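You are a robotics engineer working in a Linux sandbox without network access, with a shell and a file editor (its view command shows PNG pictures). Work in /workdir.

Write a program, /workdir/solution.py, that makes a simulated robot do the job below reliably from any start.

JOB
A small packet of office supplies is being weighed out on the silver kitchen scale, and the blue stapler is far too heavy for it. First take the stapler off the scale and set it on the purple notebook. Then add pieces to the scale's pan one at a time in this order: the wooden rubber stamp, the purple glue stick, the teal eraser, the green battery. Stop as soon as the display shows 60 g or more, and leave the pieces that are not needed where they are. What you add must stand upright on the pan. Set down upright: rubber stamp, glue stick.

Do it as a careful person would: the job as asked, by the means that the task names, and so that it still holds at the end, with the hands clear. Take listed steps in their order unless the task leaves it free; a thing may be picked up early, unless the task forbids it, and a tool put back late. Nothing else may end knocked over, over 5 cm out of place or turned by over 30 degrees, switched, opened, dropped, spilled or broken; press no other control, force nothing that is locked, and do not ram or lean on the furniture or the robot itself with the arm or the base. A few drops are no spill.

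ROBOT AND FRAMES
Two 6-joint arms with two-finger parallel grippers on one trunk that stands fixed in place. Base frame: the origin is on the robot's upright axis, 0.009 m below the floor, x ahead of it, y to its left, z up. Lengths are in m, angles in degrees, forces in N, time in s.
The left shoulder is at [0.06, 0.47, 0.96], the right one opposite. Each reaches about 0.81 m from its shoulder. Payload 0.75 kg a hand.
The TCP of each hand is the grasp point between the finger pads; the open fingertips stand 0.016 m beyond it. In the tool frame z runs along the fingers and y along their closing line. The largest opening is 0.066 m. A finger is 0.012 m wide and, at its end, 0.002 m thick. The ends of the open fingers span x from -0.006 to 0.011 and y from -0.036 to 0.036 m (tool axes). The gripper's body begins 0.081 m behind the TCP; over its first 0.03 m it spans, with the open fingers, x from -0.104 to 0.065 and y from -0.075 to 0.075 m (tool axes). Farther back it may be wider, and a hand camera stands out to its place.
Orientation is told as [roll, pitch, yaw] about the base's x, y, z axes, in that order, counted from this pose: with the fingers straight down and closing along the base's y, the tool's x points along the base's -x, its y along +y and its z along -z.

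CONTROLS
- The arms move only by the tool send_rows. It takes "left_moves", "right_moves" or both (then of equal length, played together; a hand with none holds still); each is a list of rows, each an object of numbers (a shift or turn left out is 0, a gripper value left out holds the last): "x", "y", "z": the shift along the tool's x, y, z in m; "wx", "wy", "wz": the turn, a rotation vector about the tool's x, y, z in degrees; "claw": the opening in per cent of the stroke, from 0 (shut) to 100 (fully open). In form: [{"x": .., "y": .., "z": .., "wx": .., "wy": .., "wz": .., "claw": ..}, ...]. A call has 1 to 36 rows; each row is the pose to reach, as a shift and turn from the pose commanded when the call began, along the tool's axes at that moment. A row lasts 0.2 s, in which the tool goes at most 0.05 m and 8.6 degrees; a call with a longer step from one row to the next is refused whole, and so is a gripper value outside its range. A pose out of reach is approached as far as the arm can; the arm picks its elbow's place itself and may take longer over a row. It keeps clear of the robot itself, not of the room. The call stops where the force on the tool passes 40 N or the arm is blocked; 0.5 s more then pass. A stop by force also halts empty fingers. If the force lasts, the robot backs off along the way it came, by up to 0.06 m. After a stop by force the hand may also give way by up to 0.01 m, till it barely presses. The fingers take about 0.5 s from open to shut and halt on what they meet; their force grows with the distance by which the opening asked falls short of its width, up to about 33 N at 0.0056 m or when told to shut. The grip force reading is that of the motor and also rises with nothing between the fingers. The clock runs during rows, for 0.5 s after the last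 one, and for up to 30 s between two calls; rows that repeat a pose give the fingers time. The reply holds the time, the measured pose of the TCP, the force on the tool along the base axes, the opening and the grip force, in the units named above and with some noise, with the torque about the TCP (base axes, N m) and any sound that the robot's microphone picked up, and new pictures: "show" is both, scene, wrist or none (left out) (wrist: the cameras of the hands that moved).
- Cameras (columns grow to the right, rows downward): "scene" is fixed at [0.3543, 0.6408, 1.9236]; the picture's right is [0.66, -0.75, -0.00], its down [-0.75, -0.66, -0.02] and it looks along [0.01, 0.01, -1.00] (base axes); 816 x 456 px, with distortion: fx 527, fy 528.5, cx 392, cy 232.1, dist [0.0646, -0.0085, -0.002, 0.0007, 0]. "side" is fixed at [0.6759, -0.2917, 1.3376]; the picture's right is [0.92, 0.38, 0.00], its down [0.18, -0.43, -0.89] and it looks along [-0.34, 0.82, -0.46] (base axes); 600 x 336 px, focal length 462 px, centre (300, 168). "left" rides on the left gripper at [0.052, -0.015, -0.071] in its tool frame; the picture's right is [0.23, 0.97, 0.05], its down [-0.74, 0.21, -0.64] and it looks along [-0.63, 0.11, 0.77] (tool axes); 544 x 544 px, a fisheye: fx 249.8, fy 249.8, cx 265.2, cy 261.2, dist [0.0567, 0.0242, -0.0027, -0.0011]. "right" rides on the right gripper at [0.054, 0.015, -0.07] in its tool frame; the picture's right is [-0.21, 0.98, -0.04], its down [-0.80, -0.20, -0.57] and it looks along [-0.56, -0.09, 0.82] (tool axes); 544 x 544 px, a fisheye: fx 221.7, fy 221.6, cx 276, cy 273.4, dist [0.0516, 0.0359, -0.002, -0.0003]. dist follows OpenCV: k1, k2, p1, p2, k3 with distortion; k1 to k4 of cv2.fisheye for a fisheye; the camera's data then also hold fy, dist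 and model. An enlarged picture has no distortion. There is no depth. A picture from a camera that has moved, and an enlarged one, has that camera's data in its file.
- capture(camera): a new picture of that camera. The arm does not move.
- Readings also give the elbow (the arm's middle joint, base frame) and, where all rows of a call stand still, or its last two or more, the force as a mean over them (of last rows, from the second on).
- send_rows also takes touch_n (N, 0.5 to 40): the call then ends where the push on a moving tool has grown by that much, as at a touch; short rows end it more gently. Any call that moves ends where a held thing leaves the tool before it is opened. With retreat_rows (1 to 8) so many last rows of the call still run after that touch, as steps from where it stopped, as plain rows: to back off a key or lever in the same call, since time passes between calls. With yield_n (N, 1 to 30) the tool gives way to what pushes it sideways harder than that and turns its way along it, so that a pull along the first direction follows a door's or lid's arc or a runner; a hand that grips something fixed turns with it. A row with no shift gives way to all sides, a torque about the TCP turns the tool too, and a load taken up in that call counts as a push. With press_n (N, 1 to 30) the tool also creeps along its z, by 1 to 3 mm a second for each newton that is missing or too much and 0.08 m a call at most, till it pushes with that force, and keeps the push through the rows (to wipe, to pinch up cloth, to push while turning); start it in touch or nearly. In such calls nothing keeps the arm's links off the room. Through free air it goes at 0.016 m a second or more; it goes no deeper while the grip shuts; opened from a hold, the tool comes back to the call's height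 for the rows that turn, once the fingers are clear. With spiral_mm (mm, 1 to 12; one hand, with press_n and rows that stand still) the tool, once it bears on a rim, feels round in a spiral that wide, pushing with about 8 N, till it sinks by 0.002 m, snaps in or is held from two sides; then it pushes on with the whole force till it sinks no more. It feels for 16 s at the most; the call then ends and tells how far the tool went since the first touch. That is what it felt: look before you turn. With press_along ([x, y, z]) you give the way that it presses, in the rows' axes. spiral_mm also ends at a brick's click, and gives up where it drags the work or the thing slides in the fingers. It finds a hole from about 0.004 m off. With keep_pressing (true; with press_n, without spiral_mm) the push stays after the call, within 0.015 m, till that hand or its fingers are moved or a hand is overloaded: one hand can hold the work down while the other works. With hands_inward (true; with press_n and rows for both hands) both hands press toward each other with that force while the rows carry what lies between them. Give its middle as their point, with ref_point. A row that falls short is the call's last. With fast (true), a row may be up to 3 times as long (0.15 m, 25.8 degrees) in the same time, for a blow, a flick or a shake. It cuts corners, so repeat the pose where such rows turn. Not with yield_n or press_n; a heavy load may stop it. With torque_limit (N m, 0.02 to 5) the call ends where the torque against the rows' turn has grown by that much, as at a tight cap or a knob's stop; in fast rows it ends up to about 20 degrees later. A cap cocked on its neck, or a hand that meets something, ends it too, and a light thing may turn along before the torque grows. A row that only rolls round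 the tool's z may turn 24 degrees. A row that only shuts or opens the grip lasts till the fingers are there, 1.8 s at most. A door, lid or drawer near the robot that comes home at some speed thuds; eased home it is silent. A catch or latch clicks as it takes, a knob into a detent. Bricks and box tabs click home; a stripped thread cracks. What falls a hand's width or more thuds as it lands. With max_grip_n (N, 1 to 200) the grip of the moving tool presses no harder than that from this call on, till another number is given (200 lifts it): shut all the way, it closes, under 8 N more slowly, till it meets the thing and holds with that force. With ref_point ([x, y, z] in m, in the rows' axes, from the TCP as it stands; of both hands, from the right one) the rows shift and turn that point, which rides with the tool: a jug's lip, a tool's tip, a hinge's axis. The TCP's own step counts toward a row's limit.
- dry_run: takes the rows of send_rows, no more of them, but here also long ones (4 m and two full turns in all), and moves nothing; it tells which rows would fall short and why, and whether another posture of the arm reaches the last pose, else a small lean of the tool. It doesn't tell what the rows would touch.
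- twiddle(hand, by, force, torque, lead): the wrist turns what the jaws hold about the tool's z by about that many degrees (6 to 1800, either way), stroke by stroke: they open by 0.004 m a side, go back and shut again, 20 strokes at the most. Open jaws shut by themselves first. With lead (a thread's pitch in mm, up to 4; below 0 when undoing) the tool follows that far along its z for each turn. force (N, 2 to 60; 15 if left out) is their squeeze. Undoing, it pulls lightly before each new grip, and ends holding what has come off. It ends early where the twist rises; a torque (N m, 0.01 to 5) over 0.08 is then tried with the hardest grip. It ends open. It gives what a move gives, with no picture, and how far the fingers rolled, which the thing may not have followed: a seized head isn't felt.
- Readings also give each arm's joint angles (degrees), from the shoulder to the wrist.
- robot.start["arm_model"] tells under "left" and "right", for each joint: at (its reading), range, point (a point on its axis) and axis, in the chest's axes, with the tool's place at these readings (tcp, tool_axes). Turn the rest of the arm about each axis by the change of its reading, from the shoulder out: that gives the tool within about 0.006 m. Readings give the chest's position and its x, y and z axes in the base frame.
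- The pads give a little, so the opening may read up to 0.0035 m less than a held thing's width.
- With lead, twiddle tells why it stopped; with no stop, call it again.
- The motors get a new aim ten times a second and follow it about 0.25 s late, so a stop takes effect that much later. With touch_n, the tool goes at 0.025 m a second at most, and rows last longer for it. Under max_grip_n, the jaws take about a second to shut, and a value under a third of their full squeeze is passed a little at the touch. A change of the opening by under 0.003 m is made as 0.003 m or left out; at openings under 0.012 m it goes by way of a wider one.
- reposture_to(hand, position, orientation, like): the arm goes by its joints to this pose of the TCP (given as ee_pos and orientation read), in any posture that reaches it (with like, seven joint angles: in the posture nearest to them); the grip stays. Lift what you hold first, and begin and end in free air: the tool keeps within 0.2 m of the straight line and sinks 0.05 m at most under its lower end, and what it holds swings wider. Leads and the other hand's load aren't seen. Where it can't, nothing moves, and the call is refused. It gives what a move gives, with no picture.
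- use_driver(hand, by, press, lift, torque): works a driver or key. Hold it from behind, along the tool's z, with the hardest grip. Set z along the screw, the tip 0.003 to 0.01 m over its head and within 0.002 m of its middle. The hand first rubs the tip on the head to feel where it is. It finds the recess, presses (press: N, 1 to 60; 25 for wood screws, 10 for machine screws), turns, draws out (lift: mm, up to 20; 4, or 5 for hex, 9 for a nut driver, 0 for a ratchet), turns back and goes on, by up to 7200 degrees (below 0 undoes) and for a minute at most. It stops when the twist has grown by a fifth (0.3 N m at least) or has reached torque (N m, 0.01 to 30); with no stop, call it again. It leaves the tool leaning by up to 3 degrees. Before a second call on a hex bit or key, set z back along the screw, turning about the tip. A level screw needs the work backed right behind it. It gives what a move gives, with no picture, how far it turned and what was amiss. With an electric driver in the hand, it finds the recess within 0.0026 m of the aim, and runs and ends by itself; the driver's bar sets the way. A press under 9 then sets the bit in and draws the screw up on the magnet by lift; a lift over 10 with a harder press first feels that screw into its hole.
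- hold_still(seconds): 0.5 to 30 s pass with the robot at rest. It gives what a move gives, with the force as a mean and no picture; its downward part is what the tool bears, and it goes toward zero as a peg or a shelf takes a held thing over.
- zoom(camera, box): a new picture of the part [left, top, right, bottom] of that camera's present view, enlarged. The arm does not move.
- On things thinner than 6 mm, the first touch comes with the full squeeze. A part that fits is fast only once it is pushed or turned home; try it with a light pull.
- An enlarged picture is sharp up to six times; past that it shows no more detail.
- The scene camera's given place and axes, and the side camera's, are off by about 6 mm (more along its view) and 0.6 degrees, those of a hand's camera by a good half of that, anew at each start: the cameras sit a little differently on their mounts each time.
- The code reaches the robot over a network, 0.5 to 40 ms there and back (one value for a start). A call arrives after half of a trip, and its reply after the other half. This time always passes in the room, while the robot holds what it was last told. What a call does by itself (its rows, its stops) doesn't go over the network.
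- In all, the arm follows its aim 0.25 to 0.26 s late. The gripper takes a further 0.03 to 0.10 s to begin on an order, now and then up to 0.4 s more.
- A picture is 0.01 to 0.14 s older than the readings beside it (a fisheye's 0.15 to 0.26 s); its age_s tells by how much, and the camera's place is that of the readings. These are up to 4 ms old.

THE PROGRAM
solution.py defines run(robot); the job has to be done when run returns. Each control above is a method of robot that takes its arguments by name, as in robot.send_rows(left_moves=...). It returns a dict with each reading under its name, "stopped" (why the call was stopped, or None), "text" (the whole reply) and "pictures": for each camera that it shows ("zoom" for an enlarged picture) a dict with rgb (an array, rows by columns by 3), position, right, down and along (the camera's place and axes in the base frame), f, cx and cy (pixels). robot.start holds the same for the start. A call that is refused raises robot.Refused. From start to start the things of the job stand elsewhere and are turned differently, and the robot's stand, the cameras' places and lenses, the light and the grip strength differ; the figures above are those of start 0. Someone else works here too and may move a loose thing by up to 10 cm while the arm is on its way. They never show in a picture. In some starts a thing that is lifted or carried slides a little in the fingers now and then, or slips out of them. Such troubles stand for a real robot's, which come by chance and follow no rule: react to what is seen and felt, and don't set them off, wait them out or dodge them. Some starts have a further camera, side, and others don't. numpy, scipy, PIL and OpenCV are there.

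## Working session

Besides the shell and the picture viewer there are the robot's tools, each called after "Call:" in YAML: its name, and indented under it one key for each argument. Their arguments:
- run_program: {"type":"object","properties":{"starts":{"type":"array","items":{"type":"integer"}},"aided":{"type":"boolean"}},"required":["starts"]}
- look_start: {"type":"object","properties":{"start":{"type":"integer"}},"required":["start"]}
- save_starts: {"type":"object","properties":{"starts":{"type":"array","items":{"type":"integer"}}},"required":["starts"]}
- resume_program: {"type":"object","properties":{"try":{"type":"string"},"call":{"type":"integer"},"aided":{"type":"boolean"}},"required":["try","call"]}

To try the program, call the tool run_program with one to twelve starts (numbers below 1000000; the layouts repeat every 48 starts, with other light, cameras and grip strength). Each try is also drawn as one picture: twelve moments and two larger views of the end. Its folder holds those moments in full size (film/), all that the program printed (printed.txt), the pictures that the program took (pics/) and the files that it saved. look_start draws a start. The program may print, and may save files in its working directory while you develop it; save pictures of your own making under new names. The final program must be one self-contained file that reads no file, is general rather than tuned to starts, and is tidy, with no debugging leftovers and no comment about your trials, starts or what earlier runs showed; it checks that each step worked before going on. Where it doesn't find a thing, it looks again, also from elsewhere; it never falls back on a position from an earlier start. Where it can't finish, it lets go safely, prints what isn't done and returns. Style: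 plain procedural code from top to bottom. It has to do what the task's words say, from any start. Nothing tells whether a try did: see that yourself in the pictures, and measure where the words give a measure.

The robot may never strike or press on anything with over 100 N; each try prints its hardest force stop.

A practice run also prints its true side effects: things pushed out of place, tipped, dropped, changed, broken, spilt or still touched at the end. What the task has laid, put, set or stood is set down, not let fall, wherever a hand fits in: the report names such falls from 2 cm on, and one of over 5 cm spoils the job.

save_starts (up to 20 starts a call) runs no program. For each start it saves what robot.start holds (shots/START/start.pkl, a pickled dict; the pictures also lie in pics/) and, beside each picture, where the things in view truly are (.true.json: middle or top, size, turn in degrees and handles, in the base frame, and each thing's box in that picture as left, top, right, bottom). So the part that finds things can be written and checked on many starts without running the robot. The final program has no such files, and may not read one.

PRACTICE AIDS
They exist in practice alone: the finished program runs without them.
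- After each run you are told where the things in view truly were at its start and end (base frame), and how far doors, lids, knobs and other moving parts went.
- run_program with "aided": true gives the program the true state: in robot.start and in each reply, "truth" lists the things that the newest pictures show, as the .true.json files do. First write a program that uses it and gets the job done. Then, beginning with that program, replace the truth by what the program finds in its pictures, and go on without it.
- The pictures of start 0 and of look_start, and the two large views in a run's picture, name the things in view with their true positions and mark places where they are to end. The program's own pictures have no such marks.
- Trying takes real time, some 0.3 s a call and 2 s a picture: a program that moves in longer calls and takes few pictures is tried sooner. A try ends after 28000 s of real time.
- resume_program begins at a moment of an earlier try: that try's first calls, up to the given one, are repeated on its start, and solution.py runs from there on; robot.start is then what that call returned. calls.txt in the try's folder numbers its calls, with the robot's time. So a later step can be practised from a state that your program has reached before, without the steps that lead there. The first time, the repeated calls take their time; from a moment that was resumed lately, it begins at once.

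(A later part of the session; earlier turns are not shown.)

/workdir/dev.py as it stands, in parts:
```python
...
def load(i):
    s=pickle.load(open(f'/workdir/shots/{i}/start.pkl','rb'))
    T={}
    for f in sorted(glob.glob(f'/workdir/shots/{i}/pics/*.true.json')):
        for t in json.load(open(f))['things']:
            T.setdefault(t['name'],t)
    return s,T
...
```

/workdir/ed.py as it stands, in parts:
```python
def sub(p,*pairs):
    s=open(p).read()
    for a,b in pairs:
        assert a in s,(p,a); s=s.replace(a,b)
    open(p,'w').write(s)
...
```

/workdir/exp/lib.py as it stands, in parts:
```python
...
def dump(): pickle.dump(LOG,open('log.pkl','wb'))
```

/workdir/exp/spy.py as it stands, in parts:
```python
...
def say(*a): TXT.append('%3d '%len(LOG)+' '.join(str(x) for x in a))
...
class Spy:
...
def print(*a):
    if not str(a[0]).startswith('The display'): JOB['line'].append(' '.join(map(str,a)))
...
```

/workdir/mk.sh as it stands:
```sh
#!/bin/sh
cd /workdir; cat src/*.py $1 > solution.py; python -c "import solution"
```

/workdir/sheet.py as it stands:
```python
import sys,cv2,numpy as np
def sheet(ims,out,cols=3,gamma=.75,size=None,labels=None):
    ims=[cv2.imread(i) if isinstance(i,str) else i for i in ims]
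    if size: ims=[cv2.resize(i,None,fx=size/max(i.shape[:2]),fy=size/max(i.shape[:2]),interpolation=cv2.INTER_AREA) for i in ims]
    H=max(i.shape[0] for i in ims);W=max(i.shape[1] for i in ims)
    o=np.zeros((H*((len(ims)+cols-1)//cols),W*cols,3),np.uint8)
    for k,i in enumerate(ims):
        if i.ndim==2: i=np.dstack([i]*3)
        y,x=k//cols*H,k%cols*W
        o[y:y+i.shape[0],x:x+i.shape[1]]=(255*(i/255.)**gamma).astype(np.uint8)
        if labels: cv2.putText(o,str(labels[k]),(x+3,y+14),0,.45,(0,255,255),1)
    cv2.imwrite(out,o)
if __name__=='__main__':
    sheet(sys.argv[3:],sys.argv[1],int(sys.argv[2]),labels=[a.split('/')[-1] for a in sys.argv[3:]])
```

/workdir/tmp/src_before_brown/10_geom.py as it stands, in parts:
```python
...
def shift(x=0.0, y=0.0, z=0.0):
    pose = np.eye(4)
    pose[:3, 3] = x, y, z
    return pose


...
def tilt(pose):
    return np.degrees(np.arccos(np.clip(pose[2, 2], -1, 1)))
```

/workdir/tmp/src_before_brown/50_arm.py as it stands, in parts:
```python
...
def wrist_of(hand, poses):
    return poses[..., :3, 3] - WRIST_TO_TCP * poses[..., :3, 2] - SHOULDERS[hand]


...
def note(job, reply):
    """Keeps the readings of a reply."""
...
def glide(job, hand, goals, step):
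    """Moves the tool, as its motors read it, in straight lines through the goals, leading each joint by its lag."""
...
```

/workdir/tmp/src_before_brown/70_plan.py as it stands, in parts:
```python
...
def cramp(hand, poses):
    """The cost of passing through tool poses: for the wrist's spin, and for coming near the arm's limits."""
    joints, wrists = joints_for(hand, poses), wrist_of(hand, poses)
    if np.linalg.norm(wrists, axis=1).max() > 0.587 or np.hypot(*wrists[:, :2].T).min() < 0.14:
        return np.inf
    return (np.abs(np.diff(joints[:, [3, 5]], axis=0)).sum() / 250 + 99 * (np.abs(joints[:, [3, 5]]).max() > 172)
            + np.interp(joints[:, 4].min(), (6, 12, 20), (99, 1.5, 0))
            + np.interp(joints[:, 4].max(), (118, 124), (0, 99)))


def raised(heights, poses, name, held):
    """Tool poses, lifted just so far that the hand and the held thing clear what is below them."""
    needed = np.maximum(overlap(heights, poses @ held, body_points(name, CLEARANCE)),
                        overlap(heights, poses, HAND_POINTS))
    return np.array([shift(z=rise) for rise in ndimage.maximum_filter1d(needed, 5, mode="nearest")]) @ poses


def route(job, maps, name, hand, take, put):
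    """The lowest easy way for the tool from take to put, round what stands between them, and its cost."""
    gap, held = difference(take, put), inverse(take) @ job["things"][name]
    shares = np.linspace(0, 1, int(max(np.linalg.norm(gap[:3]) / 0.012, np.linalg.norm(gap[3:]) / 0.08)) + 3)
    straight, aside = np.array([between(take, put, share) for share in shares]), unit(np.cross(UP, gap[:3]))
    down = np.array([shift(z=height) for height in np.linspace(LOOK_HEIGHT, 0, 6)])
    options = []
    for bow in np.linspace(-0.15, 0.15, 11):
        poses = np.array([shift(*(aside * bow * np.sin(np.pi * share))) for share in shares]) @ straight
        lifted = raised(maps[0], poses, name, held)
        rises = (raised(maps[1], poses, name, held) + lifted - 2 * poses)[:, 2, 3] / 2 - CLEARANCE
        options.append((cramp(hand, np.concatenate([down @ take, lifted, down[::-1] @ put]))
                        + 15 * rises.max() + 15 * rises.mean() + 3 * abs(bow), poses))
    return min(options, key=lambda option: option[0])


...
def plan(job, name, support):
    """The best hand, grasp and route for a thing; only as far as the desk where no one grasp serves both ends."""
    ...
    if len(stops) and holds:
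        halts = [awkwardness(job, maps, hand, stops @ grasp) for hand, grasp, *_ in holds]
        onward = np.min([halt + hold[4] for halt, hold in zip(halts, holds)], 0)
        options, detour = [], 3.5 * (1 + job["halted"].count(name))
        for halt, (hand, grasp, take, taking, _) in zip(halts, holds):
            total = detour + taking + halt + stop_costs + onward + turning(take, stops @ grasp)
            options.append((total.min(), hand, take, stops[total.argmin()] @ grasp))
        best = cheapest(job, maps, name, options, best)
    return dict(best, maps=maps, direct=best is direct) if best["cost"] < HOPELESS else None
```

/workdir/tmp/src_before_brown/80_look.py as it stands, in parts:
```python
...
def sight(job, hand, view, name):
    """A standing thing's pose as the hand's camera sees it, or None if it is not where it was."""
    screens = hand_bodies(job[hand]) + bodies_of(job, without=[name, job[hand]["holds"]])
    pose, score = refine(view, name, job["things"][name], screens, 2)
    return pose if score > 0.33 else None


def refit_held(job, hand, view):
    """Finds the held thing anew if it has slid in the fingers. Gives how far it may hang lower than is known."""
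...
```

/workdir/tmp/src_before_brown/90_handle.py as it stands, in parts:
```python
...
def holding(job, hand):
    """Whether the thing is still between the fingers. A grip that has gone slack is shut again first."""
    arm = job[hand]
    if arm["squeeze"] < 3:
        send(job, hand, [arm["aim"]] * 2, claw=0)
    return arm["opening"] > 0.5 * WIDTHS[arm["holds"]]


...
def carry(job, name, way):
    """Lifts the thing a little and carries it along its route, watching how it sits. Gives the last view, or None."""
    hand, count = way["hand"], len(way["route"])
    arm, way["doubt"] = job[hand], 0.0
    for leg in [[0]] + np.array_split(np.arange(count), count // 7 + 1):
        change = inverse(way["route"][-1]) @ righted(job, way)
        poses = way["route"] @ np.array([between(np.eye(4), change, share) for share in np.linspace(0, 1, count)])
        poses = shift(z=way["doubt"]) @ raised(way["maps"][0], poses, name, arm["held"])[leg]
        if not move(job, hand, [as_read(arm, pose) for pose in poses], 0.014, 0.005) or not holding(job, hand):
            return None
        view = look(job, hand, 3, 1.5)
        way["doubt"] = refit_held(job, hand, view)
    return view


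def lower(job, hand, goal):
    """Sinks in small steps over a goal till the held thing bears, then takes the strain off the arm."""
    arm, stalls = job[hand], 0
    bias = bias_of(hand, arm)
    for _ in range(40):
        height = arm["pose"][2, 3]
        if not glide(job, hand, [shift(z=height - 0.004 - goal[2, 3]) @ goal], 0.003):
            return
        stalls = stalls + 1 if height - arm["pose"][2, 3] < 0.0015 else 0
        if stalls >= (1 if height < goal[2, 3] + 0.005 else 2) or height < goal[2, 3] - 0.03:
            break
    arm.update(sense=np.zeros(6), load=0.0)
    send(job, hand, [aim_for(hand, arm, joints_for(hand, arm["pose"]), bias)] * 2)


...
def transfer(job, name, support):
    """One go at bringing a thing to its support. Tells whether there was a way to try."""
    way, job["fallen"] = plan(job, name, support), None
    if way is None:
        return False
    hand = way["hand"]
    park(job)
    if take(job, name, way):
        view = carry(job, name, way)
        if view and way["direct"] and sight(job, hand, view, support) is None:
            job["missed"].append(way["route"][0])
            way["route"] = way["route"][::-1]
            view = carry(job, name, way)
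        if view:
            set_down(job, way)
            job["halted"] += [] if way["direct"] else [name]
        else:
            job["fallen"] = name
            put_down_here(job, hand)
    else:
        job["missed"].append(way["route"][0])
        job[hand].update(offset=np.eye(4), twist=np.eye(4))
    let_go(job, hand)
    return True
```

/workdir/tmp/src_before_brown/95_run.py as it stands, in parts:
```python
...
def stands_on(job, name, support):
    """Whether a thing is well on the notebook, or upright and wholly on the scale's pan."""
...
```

View /workdir/tmp/a.png

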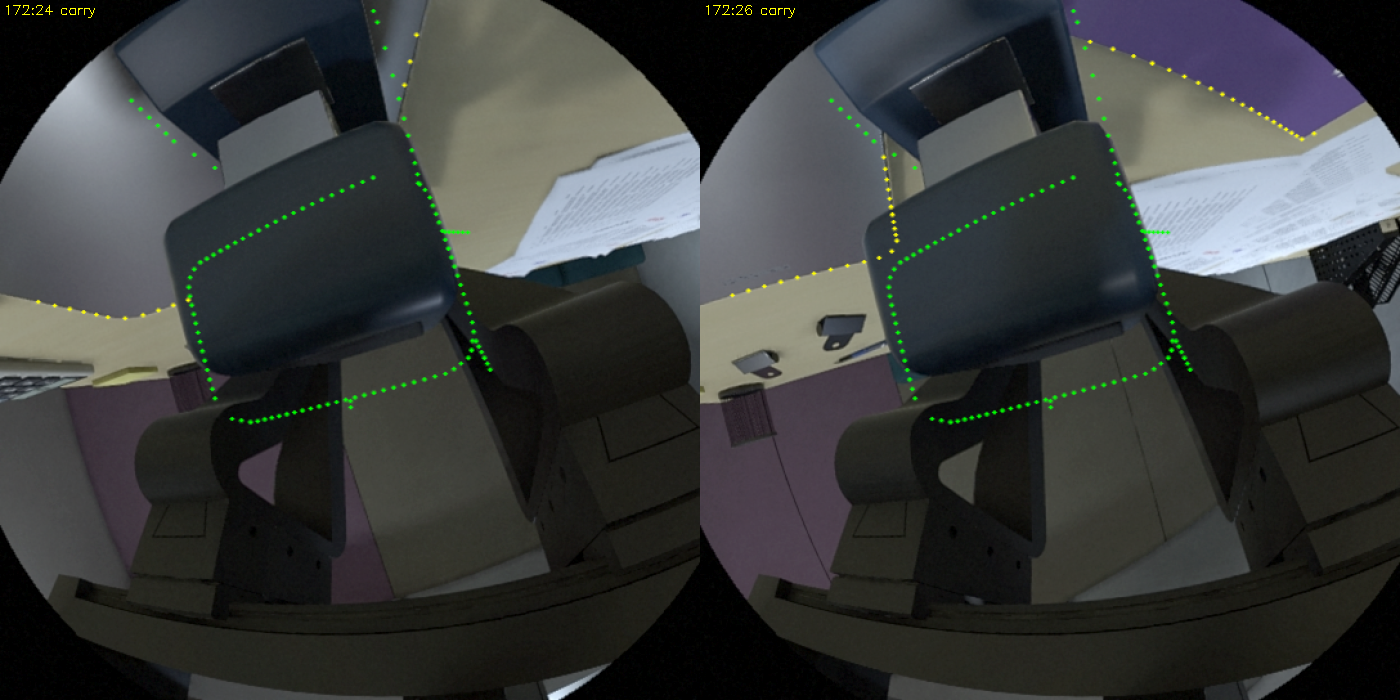

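```bash
cd /workdir && cat > tmp/force.py <<'E'
from dev import *
rows=[]
for d in sorted(glob.glob('runs/0[12]*')):
    try: L=pickle.load(open(d+'/log.pkl','rb'))
    except Exception: continue
    for i,(t,n,k,r) in enumerate(L):
        if n!='send_rows': continue
        h='right' if 'right_moves' in k else 'left'
        job={'left':{},'right':{}}; note(job,r)
        reach=np.linalg.norm(wrist_of(h,job[h]['pose']))
        o=r[h+'_opening']
        rows.append((d[5:],i+1,t,h,reach,np.linalg.norm(r[h+'_contact_force']),o,bool(r['stopped']),r[h+'_joint angles'],r[h+'_contact_force']))
pickle.dump(rows,open('tmp/force.pkl','wb'))
for name,sel in (('stapler',lambda r:0.0285<r[6]<0.036),('other',lambda r:not 0.0285<r[6]<0.036)):
    print(name)
    for lo,hi in ((0.4,0.5),(0.5,0.52),(0.52,0.54),(0.54,0.55),(0.55,0.56),(0.56,0.565),(0.565,0.57),(0.57,0.575),(0.575,0.58),(0.58,0.6)):
        F=[r[5] for r in rows if sel(r) and lo<=r[4]<hi]
        if F: print(' ',lo,hi,len(F),'runs',len({r[0] for r in rows if sel(r) and lo<=r[4]<hi}),np.percentile(F,[50,90,100]).round(1))
for r in rows:
    if r[7] or r[5]>32: print(r[:4],'%.3f %.1f'%r[4:6],r[6:8])
E
python -c "exec(open('tmp/force.py').read())"; python - <<'E'
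import pickle
L=pickle.load(open('/workdir/runs/026_start172/log.pkl','rb'))
print(L[26][3]['text'][:900]); print(L[28][2]); print(L[28][3]['text'][:400])
E
```

```text
stapler
  0.4 0.5 440 runs 64 [14.5 21.8 25.5]
  0.5 0.52 105 runs 49 [18.9 25.4 27.8]
  0.52 0.54 87 runs 49 [20.3 26.2 30.7]
  0.54 0.55 76 runs 29 [11.4 26.4 30.5]
  0.55 0.56 89 runs 31 [16.4 28.3 31.6]
  0.56 0.565 30 runs 12 [21.5 32.  32.4]
  0.565 0.57 16 runs 9 [25.3 28.4 31.9]
  0.57 0.575 21 runs 7 [13.9 29.9 34. ]
  0.575 0.58 1 runs 1 [24.6 24.6 24.6]
  0.58 0.6 4 runs 1 [31.4 34.2 34.9]
other
  0.4 0.5 1422 runs 76 [ 9.3 18.2 33.2]
  0.5 0.52 308 runs 61 [ 9.6 21.3 26.7]
  0.52 0.54 625 runs 67 [ 9.4 22.7 32.2]
  0.54 0.55 454 runs 68 [ 9.  24.1 37.9]
  0.55 0.56 346 runs 68 [ 9.2 25.1 29.4]
  0.56 0.565 132 runs 45 [ 9.7 25.8 32.8]
  0.565 0.57 67 runs 34 [ 9.5 26.8 30.2]
  0.57 0.575 52 runs 20 [ 8.9 25.9 31.9]
  0.575 0.58 15 runs 11 [ 9.5 31.7 32.3]
  0.58 0.6 22 runs 10 [11.4 32.  35.3]
('012_start120', 25, 'carry', 'left') 0.560 32.0 (0.0318, False)
('013_start124', 25, 'carry', 'right') 0.579 3.2 (0.0, True)
('013_start127', 116, 'carry', 'left') 0.564 32.8 (0.0231, False)
('013_start129', 28, 'carry', 'left') 0.562 32.4 (0.0315, False)
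('014_start124', 25, 'carry', 'right') 0.581 1.9 (0.0, True)
('014_start124', 39, 'take', 'left') 0.591 35.3 (0.0661, False)
('014_start124', 41, 'take', 'left') 0.599 34.7 (0.0661, False)
('014_start124', 64, 'carry', 'left') 0.570 34.0 (0.0319, False)
('015_start135', 25, 'carry', 'left') 0.562 32.4 (0.0317, False)
('016_start138', 112, 'carry', 'left') 0.579 32.2 (0.0655, False)
('016_start138', 113, 'let_go', 'left') 0.579 32.3 (0.0655, False)
('018_start140', 155, 'set_down', 'right') 0.545 35.4 (0.0208, False)
('018_start140', 156, 'set_down', 'right') 0.545 37.9 (0.0208, False)
('018_start140', 157, 'set_down', 'right') 0.545 7.0 (0.0208, True)
('018_start140', 182, 'take', 'right') 0.443 4.4 (0.0643, True)
('018_start140', 220, 'take', 'right') 0.443 5.2 (0.0614, True)
('019_start142', 27, 'carry', 'left') 0.500 3.1 (0.0, True)
('019_start142', 93, 'carry', 'left') 0.515 6.7 (0.0, True)
('019_start142', 310, 'let_go', 'left') 0.590 32.1 (0.0655, False)
('019_start143', 132, 'carry', 'left') 0.506 1.5 (0.0, True)
('019_start143', 175, 'take', 'left') 0.529 32.2 (0.066, False)
('022_start146', 111, 'carry', 'right') 0.515 10.3 (0.0, True)
('022_start146', 130, 'take', 'right') 0.401 33.2 (0.066, False)
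('022_start149', 27, 'carry', 'left') 0.454 8.6 (0.0, True)
('024_start154', 28, 'carry', 'left') 0.467 2.1 (0.0, True)
('025_start162', 32, 'carry', 'right') 0.564 32.0 (0.0312, False)
('026_start162', 48, 'set_down', 'right') 0.565 32.0 (0.0312, False)
('026_start172', 27, 'carry', 'right') 0.587 32.7 (0.0313, True)
('026_start172', 28, 'lower', 'right') 0.588 34.9 (0.0313, False)
('026_start172', 29, 'lower', 'right') 0.586 12.6 (0.0313, True)
clock: 33.5
left_ee_pos: [0.293, 0.533, 1.0588]
left_orientation: [-0.8, -0.2, 15.0]
left_contact_force: [0.2, 1.6, -0.1]
left_torque: [0.0, 0.07, -0.03]
left_opening: 0.066
left_grip_force: 0.0
left_joint angles: [-15.8, -22.4, 0.0, 112.7, 0.8, 89.6, -0.8]
left_elbow: [0.003, 0.454, 1.2602]
right_ee_pos: [0.5069, 0.1214, 0.8398]
right_orientation: [0.5, -50.7, 49.3]
right_contact_force: [-19.1, -26.5, 1.3]
right_torque: [0.29, -0.14, 0.04]
right_opening: 0.0313
right_grip_force: 32.9
right_joint angles: [53.7, 64.0, 0.0, 39.8, -6.9, 25.8, 9.0]
right_elbow: [0.235, -0.232, 1.0379]
right joints allow a turn about the tool's z of: [160.0, -180.0]
chest position: [0.0001, -0.0002, 0.96]
chest axes: [[1.0, 0.0, -0.0001], [0.0, 1.0, 0.0], [0.0001, 0.0, 1.0]]
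stops so far: 1, the hardest at 40 N
stopped in row 8 (right hand): the force on the tool passed its limit at 40 N (the readings are fro
{'right_moves': [{'x': -0.01755591354742081, 'y': 0.0020747872694451552, 'z': -0.010862174270175246, 'wx': -0.34309872256866697, 'wy': -1.715827692244412, 'wz': 0.3040281334111222}, {'x': -0.02984105475793908, 'y': 0.0037523518789149835, 'z': -0.01898206652184181, 'wx': -0.5861113641101581, 'wy': -2.993779083612851, 'wz': 0.4044526492893369}, {'x': -0.02984105475793908, 'y': 0.0037523518789149835, 'z': -0.01898206652184181, 'wx': -0.5861113641101614, 'wy': -2.9937790836128517, 'wz': 0.40445264928933694}]}
clock: 35.9
left_ee_pos: [0.293, 0.533, 1.0588]
left_orientation: [-0.8, -0.2, 15.0]
left_contact_force: [0.8, 1.5, 2.3]
left_torque: [0.0, 0.1, -0.03]
left_opening: 0.066
left_grip_force: 0.0
left_joint angles: [-15.8, -22.4, 0.0, 112.7, 0.8, 89.6, -0.8]
left_elbow: [0.003, 0.454, 1.2602]
right_ee_pos: [0.5078, 0.1213, 0.8392]
right_orientation: [0.8, -51.3, 48.8]
right_contact_force: [-6.9, -10.
```

```bash
cd /workdir && cat tmp/replan.py; ls tmp/*.py tmp/*.pkl | tr '\n' ' '; cat exp/drop.py
```

```text
from dev import *
import sys,time
run,idx,name=sys.argv[1:4]
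d=sorted(glob.glob(f'runs/*{run}'))[-1]; L=pickle.load(open(d+'/log.pkl','rb'))
r=L[int(idx)-1][3]; job=dict(r['survey'],clutter=r['clutter'],bare=r['bare'],missed=[],halted=[],eye=np.array(L[0][3]['pictures']['scene']['position']))
for _ in range(3):
    t=time.time(); b=plan(job,name,'notebook' if name=='stapler' else 'scale')
    print('%.1fs'%(time.time()-t), b and (b['hand'],round(b['cost'],1),round(180-tilt(b['route'][0])),round(180-tilt(b['route'][-1])),(b['route'][-1]@b['held'])[:3,2:].T.ravel()))
    if not b or b['direct']: break
    job['things'][name]=b['route'][-1]@b['held']; job['halted'].append(name)
tmp/D.pkl tmp/bad_glue.pkl tmp/bad_stamp.pkl tmp/bad_stapl.pkl tmp/bare.py tmp/bench.py tmp/bluestat.py tmp/calls.py tmp/cand.py tmp/collect.py tmp/coltest.py tmp/dbg146.py tmp/disp.pkl tmp/disp.py tmp/e1.py tmp/e2.py tmp/fallen.py tmp/findtest.py tmp/first.py tmp/force.pkl tmp/force.py tmp/gluecol.py tmp/gluetest.py tmp/hyp.py tmp/keep.pkl tmp/looktest.py tmp/ls162.py tmp/matches.pkl tmp/pan.py tmp/plantest.py tmp/reach.py tmp/refit.py tmp/refit_all.py tmp/relook.py tmp/rem2.py tmp/rematch.py tmp/replan.py tmp/shapefit.py tmp/showm.py tmp/states.pkl tmp/states.py tmp/why.py tmp/wood.py tmp/zm.py 

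TOPPLE=True
DROPS=['stapler','stamp','glue stick']
_spyget=Spy.__getattr__
_carry=carry
def carry(job,name,way):
    rng=np.random.default_rng(int(abs(job['eye'][0])*1e6)+len(name))
    JOB['cut']=None; JOB['job']=job
    if name in DROPS:
        DROPS.remove(name); n=len(way['route']); JOB['cut']=5+int(rng.uniform(.25,.9)*n*1.2)
    try: return _carry(job,name,way)
    finally: JOB['cut']=None
def _get(s,n):
    f=_spyget(s,n)
    def g(**k):
        if n=='send_rows' and JOB.get('cut') is not None:
            key=next(x for x in k if x.endswith('moves')); rows=k[key]; c=JOB['cut']
            if c<len(rows):
                if TOPPLE:
                    k[key]=rows[:c+1]; JOB['cut']=None; job=JOB['job']; h=key.split('_')[0]; arm=job[h]; note(job,f(**k)); guess_aim(h,arm)
                    Q=true_pose(arm)@arm['held']; P=arm['pose']; axis=Q[:3,1] if arm['holds']=='stapler' or (arm['holds']=='stamp' and c%2) else Q[:3,0]
                    G=[nudge(np.r_[0,0,.012,sg*axis*(1.15 if c%2 and arm['holds']=='stamp' else .9)],P[:3,3])@P for sg in(-1,1)]
                    move(job,h,[min(G,key=lambda g:cramp(h,np.array([P,g]))+99*max(0,overlap(height_maps(job,arm['holds'])[0],g[None],HAND_POINTS)[0]))],.014,.02)
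                    r=f(**{key:[{'claw':100}]*3}); JOB['line'].append('TOPPLE'); say('DROP')
                    return dict(r,stopped='dropped',**{key.replace('moves','opening'):0.0})
                rows=(rows+rows[-1:]*3)[:c+3]; k[key]=rows[:c]+[dict(r,claw=100) for r in rows[c:]]; JOB['cut']=None
                r=f(**k); JOB['line'].append('DROP'); say('DROP')
                return dict(r,stopped='dropped',**{key.replace('moves','opening'):0.0})
            JOB['cut']-=len(rows)
        return f(**k)
    return g
Spy.__getattr__=_get
```

```bash
cd /workdir && cat tmp/plantest.py tmp/states.py; sed -n 1,40p runs/026_start172/calls.txt | cut -c1-100 | tail -22
```

```text
from dev import *
import time,sys
for i in eval(sys.argv[1]):
    s,T=load(i); P=true_poses(T)
    job={'things':P,'level':P['scale'][2,3],'clutter':np.zeros(PLAN_SIZE),'eye':s['pictures']['scene']['position']}
    if 'hole punch' in T:
        c=cells_of(np.array(T['hole punch']['centre'])); cv2.circle(job['clutter'],(int(c[1]),int(c[0])),14,.085,-1)
    out=[];t=time.time(); worst=0
    for n,sup in (('stapler','notebook'),('stamp','scale'),('glue stick','scale')):
        if n not in P or sup not in P: out.append('?'); continue
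        for k in range(3):
            b=plan(job,n,sup)
            if b is None: out.append('NONE'); worst=99; break
            R=b['route']; rise=(raised(b['maps'][0],R,n,b['held'])@b['held'])[:,2,3].max()-job['level']
            P[n]=R[-1]@b['held']; G=inverse(b['held']); worst=max(worst,b['cost'],100*rise)
            r=[np.linalg.norm(wrist_of(b['hand'],R[k])) for k in(0,-1)]; on=level_under(job,n,P[n])>job['level']
            out.append('%s %s%s c%.1f l%.0f%s r%.0f/%.0f h%.0f'%(n[:5],b['hand'][0],'' if on else '>desk',b['cost'],180-tilt(R[0]),' a%.0f'%np.degrees(np.arcsin(G[1,1])) if n=='stapler' else '',100*r[0],100*r[1],1000*rise))
            if on: break
    if worst>float(sys.argv[2]): print(i,' | '.join(out),'%.0fs'%(time.time()-t))
from dev import *
out=[]
for d in sorted(glob.glob('runs/01[123]_*')+glob.glob('runs/022_*')):
    L=pickle.load(open(d+'/log.pkl','rb')); eye=np.array(L[0][3]['pictures']['scene']['position']); got=set()
    for t,m,k,r in L:
        if 'survey' not in r or r.get('bare') is None: continue
        job=dict(r['survey'],clutter=r['clutter'].astype(np.float32),bare=r['bare'],eye=eye)
        if not {'scale','notebook','stapler','stamp','glue stick'}<=set(job['things']): continue
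        name=next((n for n,s in(('stapler','notebook'),('stamp','scale'),('glue stick','scale')) if not stands_on(job,n,s)),None)
        if name and name not in got: got.add(name); out.append((d[-3:],name,job))
pickle.dump(out,open('tmp/states.pkl','wb')); print(len(out))
19 24.4 s capture
20 25.8 s send_rows
21 25.8 s capture
22 28.2 s send_rows
23 28.2 s capture
24 31.0 s send_rows
25 31.0 s capture
26 33.5 s send_rows
27 34.7 s send_rows
28 35.9 s send_rows
29 37.8 s send_rows
30 40.1 s send_rows
31 46.9 s send_rows
32 46.9 s capture
33 47.0 s zoom
34 47.3 s zoom
35 47.4 s zoom
36 48.2 s zoom
37 48.7 s zoom
38 49.1 s zoom
39 49.3 s zoom
40 55.6 s send_rows
```

```bash
cd /workdir && cat > tmp/reach2.py <<'E'
from dev import *
rows=[]
for d in sorted(glob.glob('runs/0[12]*')):
    try: L=pickle.load(open(d+'/log.pkl','rb'))
    except Exception: continue
    if d[5:8] in('014','015','016','017','018','019','020','021','023'): continue
    eye=np.array(L[0][3]['pictures']['scene']['position']); got=set()
    for t,m,k,r in L:
        if 'survey' not in r or r.get('bare') is None: continue
        job=dict(r['survey'],clutter=r['clutter'].astype(np.float32),bare=r['bare'],eye=eye)
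        if not {'scale','notebook','stapler','stamp','glue stick'}<=set(job['things']): continue
        name=next((n for n,s in(('stapler','notebook'),('stamp','scale'),('glue stick','scale')) if not stands_on(job,n,s)),None)
        if name and name not in got: got.add(name); rows.append((d[-3:],name,job))
pickle.dump(rows,open('tmp/states.pkl','wb')); print(len(rows))
E
python -c "exec(open('tmp/reach2.py').read())"
cat > tmp/plans.py <<'E'
from dev import *
import sys
part_,of,out=int(sys.argv[1]),int(sys.argv[2]),sys.argv[3]; res={}
for i,(tag,name,job) in enumerate(pickle.load(open('tmp/states.pkl','rb'))):
    if i%of!=part_: continue
    job=dict(job,missed=[],halted=[],things=dict(job['things'])); line=[]
    for _ in range(3):
        b=plan(job,name,'notebook' if name=='stapler' else 'scale')
        if not b: line.append(None); break
        R=raised(b['maps'][0],b['route'],name,b['held']); r=np.linalg.norm(wrist_of(b['hand'],np.concatenate([b['route'][:1],R,b['route'][-1:]])),axis=1)
        line.append((b['hand'][0],round(float(b['cost']),1),round(180-tilt(b['route'][0])),int(1000*r[0]),int(1000*r.max()),int(1000*r[-1])))
        if b['direct']: break
        job['things'][name]=b['route'][-1]@b['held']; job['halted'].append(name)
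    res[i,tag,name]=line
pickle.dump(res,open(f'tmp/{out}{part_}.pkl','wb'))
E
time (OMP_NUM_THREADS=1 python -c "exec(open('tmp/plans.py').read())" 0 2 planA & OMP_NUM_THREADS=1 python -c "exec(open('tmp/plans.py').read())" 1 2 planA; wait)
python - <<'E'
import pickle
A={}
for i in (0,1): A.update(pickle.load(open(f'/workdir/tmp/planA{i}.pkl','rb')))
for k in sorted(A):
    l=A[k]
    if None in l or max(x[4] for x in l)>=568: print(k,l)
print(len(A),sum(len(l)>1 for l in A.values()))
E
```

```text
178
(88, '150', 'stapler') [('l', 9.5, 50, 565, 573, 432)]
(166, '172', 'stapler') [('r', 10.0, 50, 544, 584, 568)]
178 2
real	0m22.815s
user	0m43.345s
sys	0m0.260s
```

```bash
cd /workdir && cat > tmp/e3.py <<'E'
from ed import *
sub('src/70_plan.py',('''    if np.linalg.norm(wrists, axis=1).max() > 0.587 or np.hypot(*wrists[:, :2].T).min() < 0.14:
''','''    reach = np.linalg.norm(wrists, axis=1).max()
    if reach > 0.587 or np.hypot(*wrists[:, :2].T).min() < 0.14:
'''),('''            + np.interp(joints[:, 4].min(), (6, 12, 20), (99, 1.5, 0))
''','''            + np.interp(reach, (0.565, 0.587), (0, 10))
            + np.interp(joints[:, 4].min(), (6, 12, 20), (99, 1.5, 0))
'''))
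sub('src/90_handle.py',('''        if not glide(job, hand, [shift(z=height - 0.004 - goal[2, 3]) @ goal], 0.003):
            return
''','''        glide(job, hand, [shift(z=height - 0.004 - goal[2, 3]) @ goal], 0.003)
'''),
('''    arm, way["doubt"] = job[hand], 0.0
''','''    arm, way["passed"] = job[hand], 0
'''),
('''        way["doubt"] = refit_held(job, hand, view)
    return view
''','''        way.update(doubt=refit_held(job, hand, view), passed=leg[-1])
    return view
'''),
('''        if view and way["direct"] and sight(job, hand, view, support) is None:
            job["missed"].append(way["route"][0])
            way["route"] = way["route"][::-1]
''','''        if holding(job, hand) and (not view or way["direct"] and sight(job, hand, view, support) is None):
            # The hand was stopped, or the support has been moved: take the thing back to where it stood.
            job["missed"].append(way["route"][0])
            way["route"] = way["route"][way["passed"]::-1]
'''))
sub('src/70_plan.py',('dict(best, maps=maps, direct=best is direct)','dict(best, maps=maps, direct=best is direct, doubt=0.0)'))
E
python -c "exec(open('tmp/e3.py').read())"
(OMP_NUM_THREADS=1 python -c "exec(open('tmp/plans.py').read())" 0 2 planB & OMP_NUM_THREADS=1 python -c "exec(open('tmp/plans.py').read())" 1 2 planB; wait)
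cat > tmp/cmp.py <<'E'
import pickle
A={};B={}
for i in (0,1): A.update(pickle.load(open(f'/workdir/tmp/planA{i}.pkl','rb'))); B.update(pickle.load(open(f'/workdir/tmp/planB{i}.pkl','rb')))
for k in sorted(A):
    if A[k]!=B[k] or len(B[k])>1 or max(x[1] for x in B[k] if x)>7.5: print(k,A[k],'=' if A[k]==B[k] else B[k])
E
python tmp/cmp.py
```

```text
(12, '111', 'stapler') [('r', 5.1, 43, 523, 561, 561)] [('r', 5.4, 50, 514, 550, 550)]
(13, '111', 'stamp') [('r', 3.3, 30, 425, 544, 542)] [('r', 3.4, 30, 425, 544, 542)]
(18, '114', 'stapler') [('r', 5.9, 43, 507, 555, 555)] [('r', 6.1, 56, 491, 554, 554)]
(20, '114', 'glue stick') [('r', 2.2, 10, 336, 543, 539)] [('r', 2.4, 20, 310, 516, 513)]
(21, '115', 'stapler') [('l', 5.4, 43, 559, 559, 486)] [('l', 5.6, 50, 547, 547, 456)]
(25, '116', 'stamp') [('l', 3.3, 20, 385, 547, 544)] [('l', 3.5, 30, 370, 524, 521)]
(28, '117', 'stamp') [('r', 3.4, 20, 475, 547, 545)] [('r', 3.5, 30, 449, 525, 523)]
(32, '118', 'glue stick') [('r', 2.7, 30, 451, 560, 557)] [('r', 3.2, 40, 451, 535, 533)]
(33, '119', 'stapler') [('l', 5.5, 35, 555, 556, 373)] [('l', 5.8, 35, 550, 551, 384)]
(35, '119', 'glue stick') [('r', 2.4, 20, 397, 551, 548)] [('r', 2.7, 30, 378, 524, 521)]
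(38, '120', 'glue stick') [('r', 2.0, 20, 408, 546, 544)] [('r', 2.5, 30, 387, 514, 511)]
(42, '122', 'stapler') [('r', 5.7, 43, 509, 559, 559)] [('r', 6.5, 50, 510, 556, 556)]
(47, '123', 'glue stick') [('r', 7.8, 40, 445, 539, 538)] =
(48, '124', 'stapler') [('r', 9.5, 56, 531, 557, 557)] =
(57, '127', 'glue stick') [('l', 5.6, 40, 559, 559, 505)] [('r', 6.4, 60, 461, 544, 544)]
(61, '129', 'stapler') [('l', 7.8, 43, 561, 561, 356)] [('r', 8.4, 56, 543, 555, 555)]
(71, '144', 'stamp') [('l', 3.5, 10, 249, 546, 543)] [('l', 3.7, 20, 264, 531, 528)]
(73, '145', 'stapler') [('l', 7.6, 56, 559, 559, 492)] =
(80, '147', 'stamp') [('l', 9.1, 40, 520, 539, 538)] =
(84, '148', 'glue stick') [('l', 2.3, 10, 439, 540, 537)] [('l', 2.6, 10, 439, 540, 537)]
(86, '149', 'stamp') [('l', 3.5, 10, 304, 547, 544)] [('l', 3.6, 20, 287, 524, 521)]
(88, '150', 'stapler') [('l', 9.5, 50, 565, 573, 432)] [('l', 12.8, 50, 565, 565, 432)]
(89, '150', 'stamp') [('r', 6.9, 40, 494, 556, 555)] [('l', 7.8, 40, 445, 551, 550)]
(94, '152', 'stapler') [('l', 4.2, 43, 555, 555, 462)] [('l', 4.4, 50, 542, 542, 470)]
(95, '152', 'stamp') [('r', 4.4, 30, 463, 556, 554)] [('l', 5.0, 40, 463, 543, 541)]
(96, '152', 'glue stick') [('r', 3.2, 20, 304, 544, 541)] [('r', 3.7, 30, 290, 501, 498)]
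(97, '153', 'stapler') [('r', 12.2, 43, 554, 560, 560), ('l', 2.0, 0, 403, 534, 532)] =
(98, '153', 'stamp') [('r', 6.3, 40, 400, 553, 552)] [('r', 6.4, 40, 458, 541, 541)]
(101, '154', 'stamp') [('l', 4.0, 20, 342, 547, 544)] [('l', 4.0, 30, 322, 514, 512)]
(102, '154', 'glue stick') [('l', 2.8, 30, 525, 549, 547)] [('r', 2.9, 30, 393, 538, 536)]
(106, '156', 'stapler') [('r', 6.6, 43, 518, 565, 565)] [('r', 9.1, 43, 530, 560, 560)]
(115, '159', 'stapler') [('r', 5.1, 43, 528, 556, 556)] [('r', 5.6, 43, 514, 552, 552)]
(118, '160', 'stapler') [('l', 3.6, 25, 553, 554, 279)] [('l', 4.0, 35, 547, 547, 259)]
(120, '160', 'glue stick') [('r', 8.3, 30, 509, 511, 492), ('l', 2.0, 20, 436, 541, 539)] =
(128, '149', 'stamp') [('l', 3.5, 10, 304, 547, 544)] [('l', 3.7, 20, 287, 524, 522)]
(131, '154', 'stamp') [('l', 4.0, 20, 342, 547, 544)] [('l', 4.0, 30, 322, 514, 512)]
(133, '162', 'stapler') [('r', 4.8, 43, 493, 558, 558)] [('r', 5.1, 50, 484, 550, 550)]
(141, '164', 'glue stick') [('r', 3.1, 20, 344, 560, 557)] [('r', 3.3, 30, 335, 526, 524)]
(142, '162', 'stapler') [('r', 4.8, 43, 493, 558, 558)] [('r', 5.1, 50, 484, 550, 550)]
(145, '165', 'stapler') [('l', 4.9, 43, 562, 562, 474)] [('l', 5.0, 43, 550, 550, 459)]
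(148, '166', 'stapler') [('l', 4.6, 35, 553, 554, 352)] [('l', 4.9, 35, 547, 548, 364)]
(150, '166', 'glue stick') [('r', 3.0, 30, 457, 561, 558)] [('r', 3.2, 40, 444, 536, 534)]
(151, '167', 'stapler') [('l', 5.6, 35, 554, 555, 354)] [('l', 6.0, 35, 548, 549, 365)]
(154, '168', 'stapler') [('l', 8.0, 56, 563, 563, 450)] [('l', 8.6, 56, 563, 563, 450)]
(161, '170', 'stamp') [('r', 8.2, 30, 530, 541, 539)] =
(164, '171', 'stamp') [('l', 5.5, 40, 420, 552, 551)] [('l', 5.8, 40, 420, 552, 551)]
(166, '172', 'stapler') [('r', 10.0, 50, 544, 584, 568)] [('r', 10.6, 56, 509, 564, 564)]
(168, '172', 'glue stick') [('r', 3.8, 20, 410, 547, 545)] [('r', 4.2, 30, 393, 514, 512)]
(170, '173', 'stamp') [('r', 4.7, 30, 365, 550, 548)] [('r', 5.0, 40, 374, 535, 534)]
(173, '174', 'stamp') [('r', 3.9, 20, 441, 548, 546)] [('r', 4.0, 30, 438, 524, 522)]
(177, '175', 'glue stick') [('r', 6.0, 50, 458, 561, 560)] [('r', 6.4, 60, 465, 542, 542)]
```

```bash
cd /workdir && cat > tmp/e4.py <<'E'
from ed import *
sub('src/70_plan.py',('''    reach = np.linalg.norm(wrists, axis=1).max()
    if reach > 0.587 or np.hypot(*wrists[:, :2].T).min() < 0.14:
''','''    if np.linalg.norm(wrists, axis=1).max() > 0.587 or np.hypot(*wrists[:, :2].T).min() < 0.14:
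'''),('''            + np.interp(reach, (0.565, 0.587), (0, 10))
''',''),
('''        options.append((cramp(hand, np.concatenate([down @ take, lifted, down[::-1] @ put]))
''','''        stretch = np.interp(np.linalg.norm(wrist_of(hand, lifted), axis=1).max(), (0.566, 0.587), (0, 10))
        options.append((cramp(hand, np.concatenate([down @ take, lifted, down[::-1] @ put])) + stretch
'''))
E
python -c "exec(open('tmp/e4.py').read())"
(OMP_NUM_THREADS=1 python -c "exec(open('tmp/plans.py').read())" 0 2 planB & OMP_NUM_THREADS=1 python -c "exec(open('tmp/plans.py').read())" 1 2 planB; wait); python tmp/cmp.py; cat tmp/refit_all.py; python show.py 172:17,20,22,24
```

```text
(47, '123', 'glue stick') [('r', 7.8, 40, 445, 539, 538)] =
(48, '124', 'stapler') [('r', 9.5, 56, 531, 557, 557)] =
(61, '129', 'stapler') [('l', 7.8, 43, 561, 561, 356)] =
(73, '145', 'stapler') [('l', 7.6, 56, 559, 559, 492)] =
(80, '147', 'stamp') [('l', 9.1, 40, 520, 539, 538)] =
(88, '150', 'stapler') [('l', 9.5, 50, 565, 573, 432)] [('l', 9.9, 50, 565, 565, 432)]
(97, '153', 'stapler') [('r', 12.2, 43, 554, 560, 560), ('l', 2.0, 0, 403, 534, 532)] =
(120, '160', 'glue stick') [('r', 8.3, 30, 509, 511, 492), ('l', 2.0, 20, 436, 541, 539)] =
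(154, '168', 'stapler') [('l', 8.0, 56, 563, 563, 450)] =
(161, '170', 'stamp') [('r', 8.2, 30, 530, 541, 539)] =
(166, '172', 'stapler') [('r', 10.0, 50, 544, 584, 568)] [('r', 10.6, 56, 509, 564, 564)]
from dev import *
import sys
for d in sorted(glob.glob('runs/0[12][1-9]*'))[int(sys.argv[1])::2]:
    try: L=pickle.load(open(d+'/log.pkl','rb'))
    except Exception: continue
    out=[]; held={}; flag=False
    for i,(t,m,k,r) in enumerate(L):
        if t=='take': held={}
        if 'before_refit_held' not in r: continue
        h=k['camera']; v=make_view(r['pictures'][h],h); v['pose']=r['view']['pose']; classify(v,r['view']['desk'],r['view']['grey'])
        arm=dict(r['before_refit_held'][h]); arm['held']=held.get(h,arm['held']); b=arm['held']
        doubt=refit_held({h:arm},h,v); held[h]=arm['held']; T=true_pose(arm)
        e=difference(T@r['state'][h]['held'],T@arm['held']); c=difference(T@b,T@arm['held'])
        if (abs(e[2])>0.003 or np.linalg.norm(e[3:5])>0.04) and (np.abs(c).max()>1e-6 or np.abs(r['state'][h]['held']-r['before_refit_held'][h]['held']).max()>1e-6) or doubt:
            out.append('%d:%s dz%.0f(new %.0f) t%.0f%s'%(i+1,arm['holds'][:5],1000*e[2],1000*c[2],np.degrees(np.linalg.norm(e[3:5])),' D'*(doubt>0)))
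    if out: print(d[5:],'; '.join(out),flush=True)
```

View /workdir/tmp/a.png

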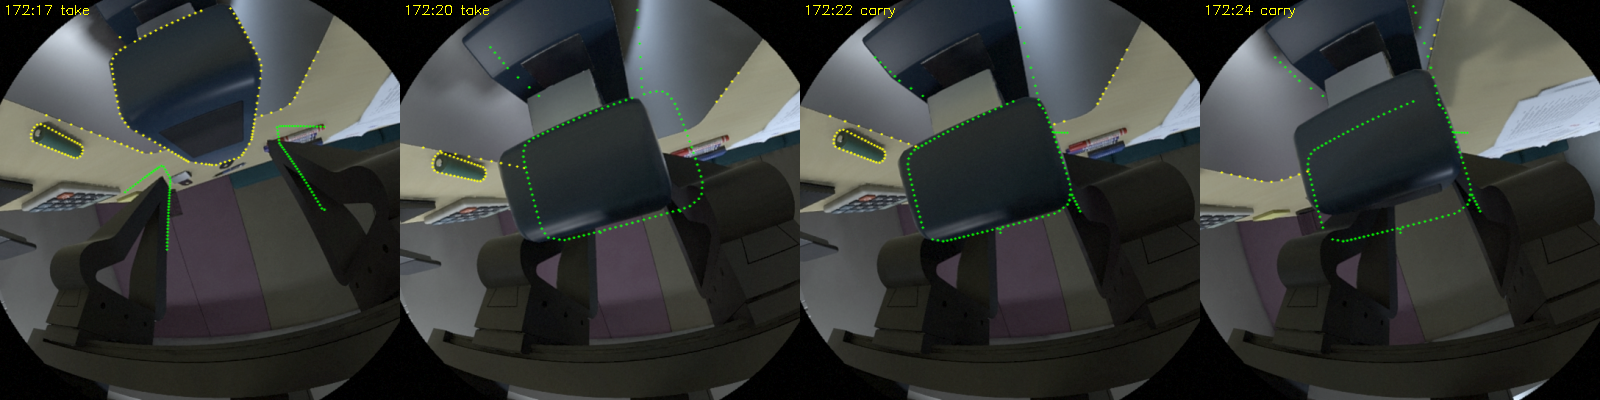

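```bash
cd /workdir && cat > exp/stop.py <<'E'

DROPS=['stapler','stamp','glue stick']
_spyget=Spy.__getattr__
_carry=carry
def carry(job,name,way):
    rng=np.random.default_rng(int(abs(job['eye'][0])*1e6)+len(name))
    JOB['cut']=None
    if name in DROPS:
        DROPS.remove(name); n=len(way['route']); JOB['cut']=1+int(rng.uniform(0,.95)*n*1.2)
    try: return _carry(job,name,way)
    finally: JOB['cut']=None
def _get(s,n):
    f=_spyget(s,n)
    def g(**k):
        if n=='send_rows' and JOB.get('cut') is not None:
            key=next(x for x in k if x.endswith('moves')); rows=k[key]; c=JOB['cut']
            if c<len(rows):
                k[key]=rows[:c+1]; JOB['cut']=None
                r=f(**k); JOB['line'].append('FAKESTOP'); say('FAKESTOP')
                return dict(r,stopped='force')
            JOB['cut']-=len(rows)
        return f(**k)
    return g
Spy.__getattr__=_get
E
./mk.sh "exp/spy.py exp/stop.py"
```

```text
(no output)
```

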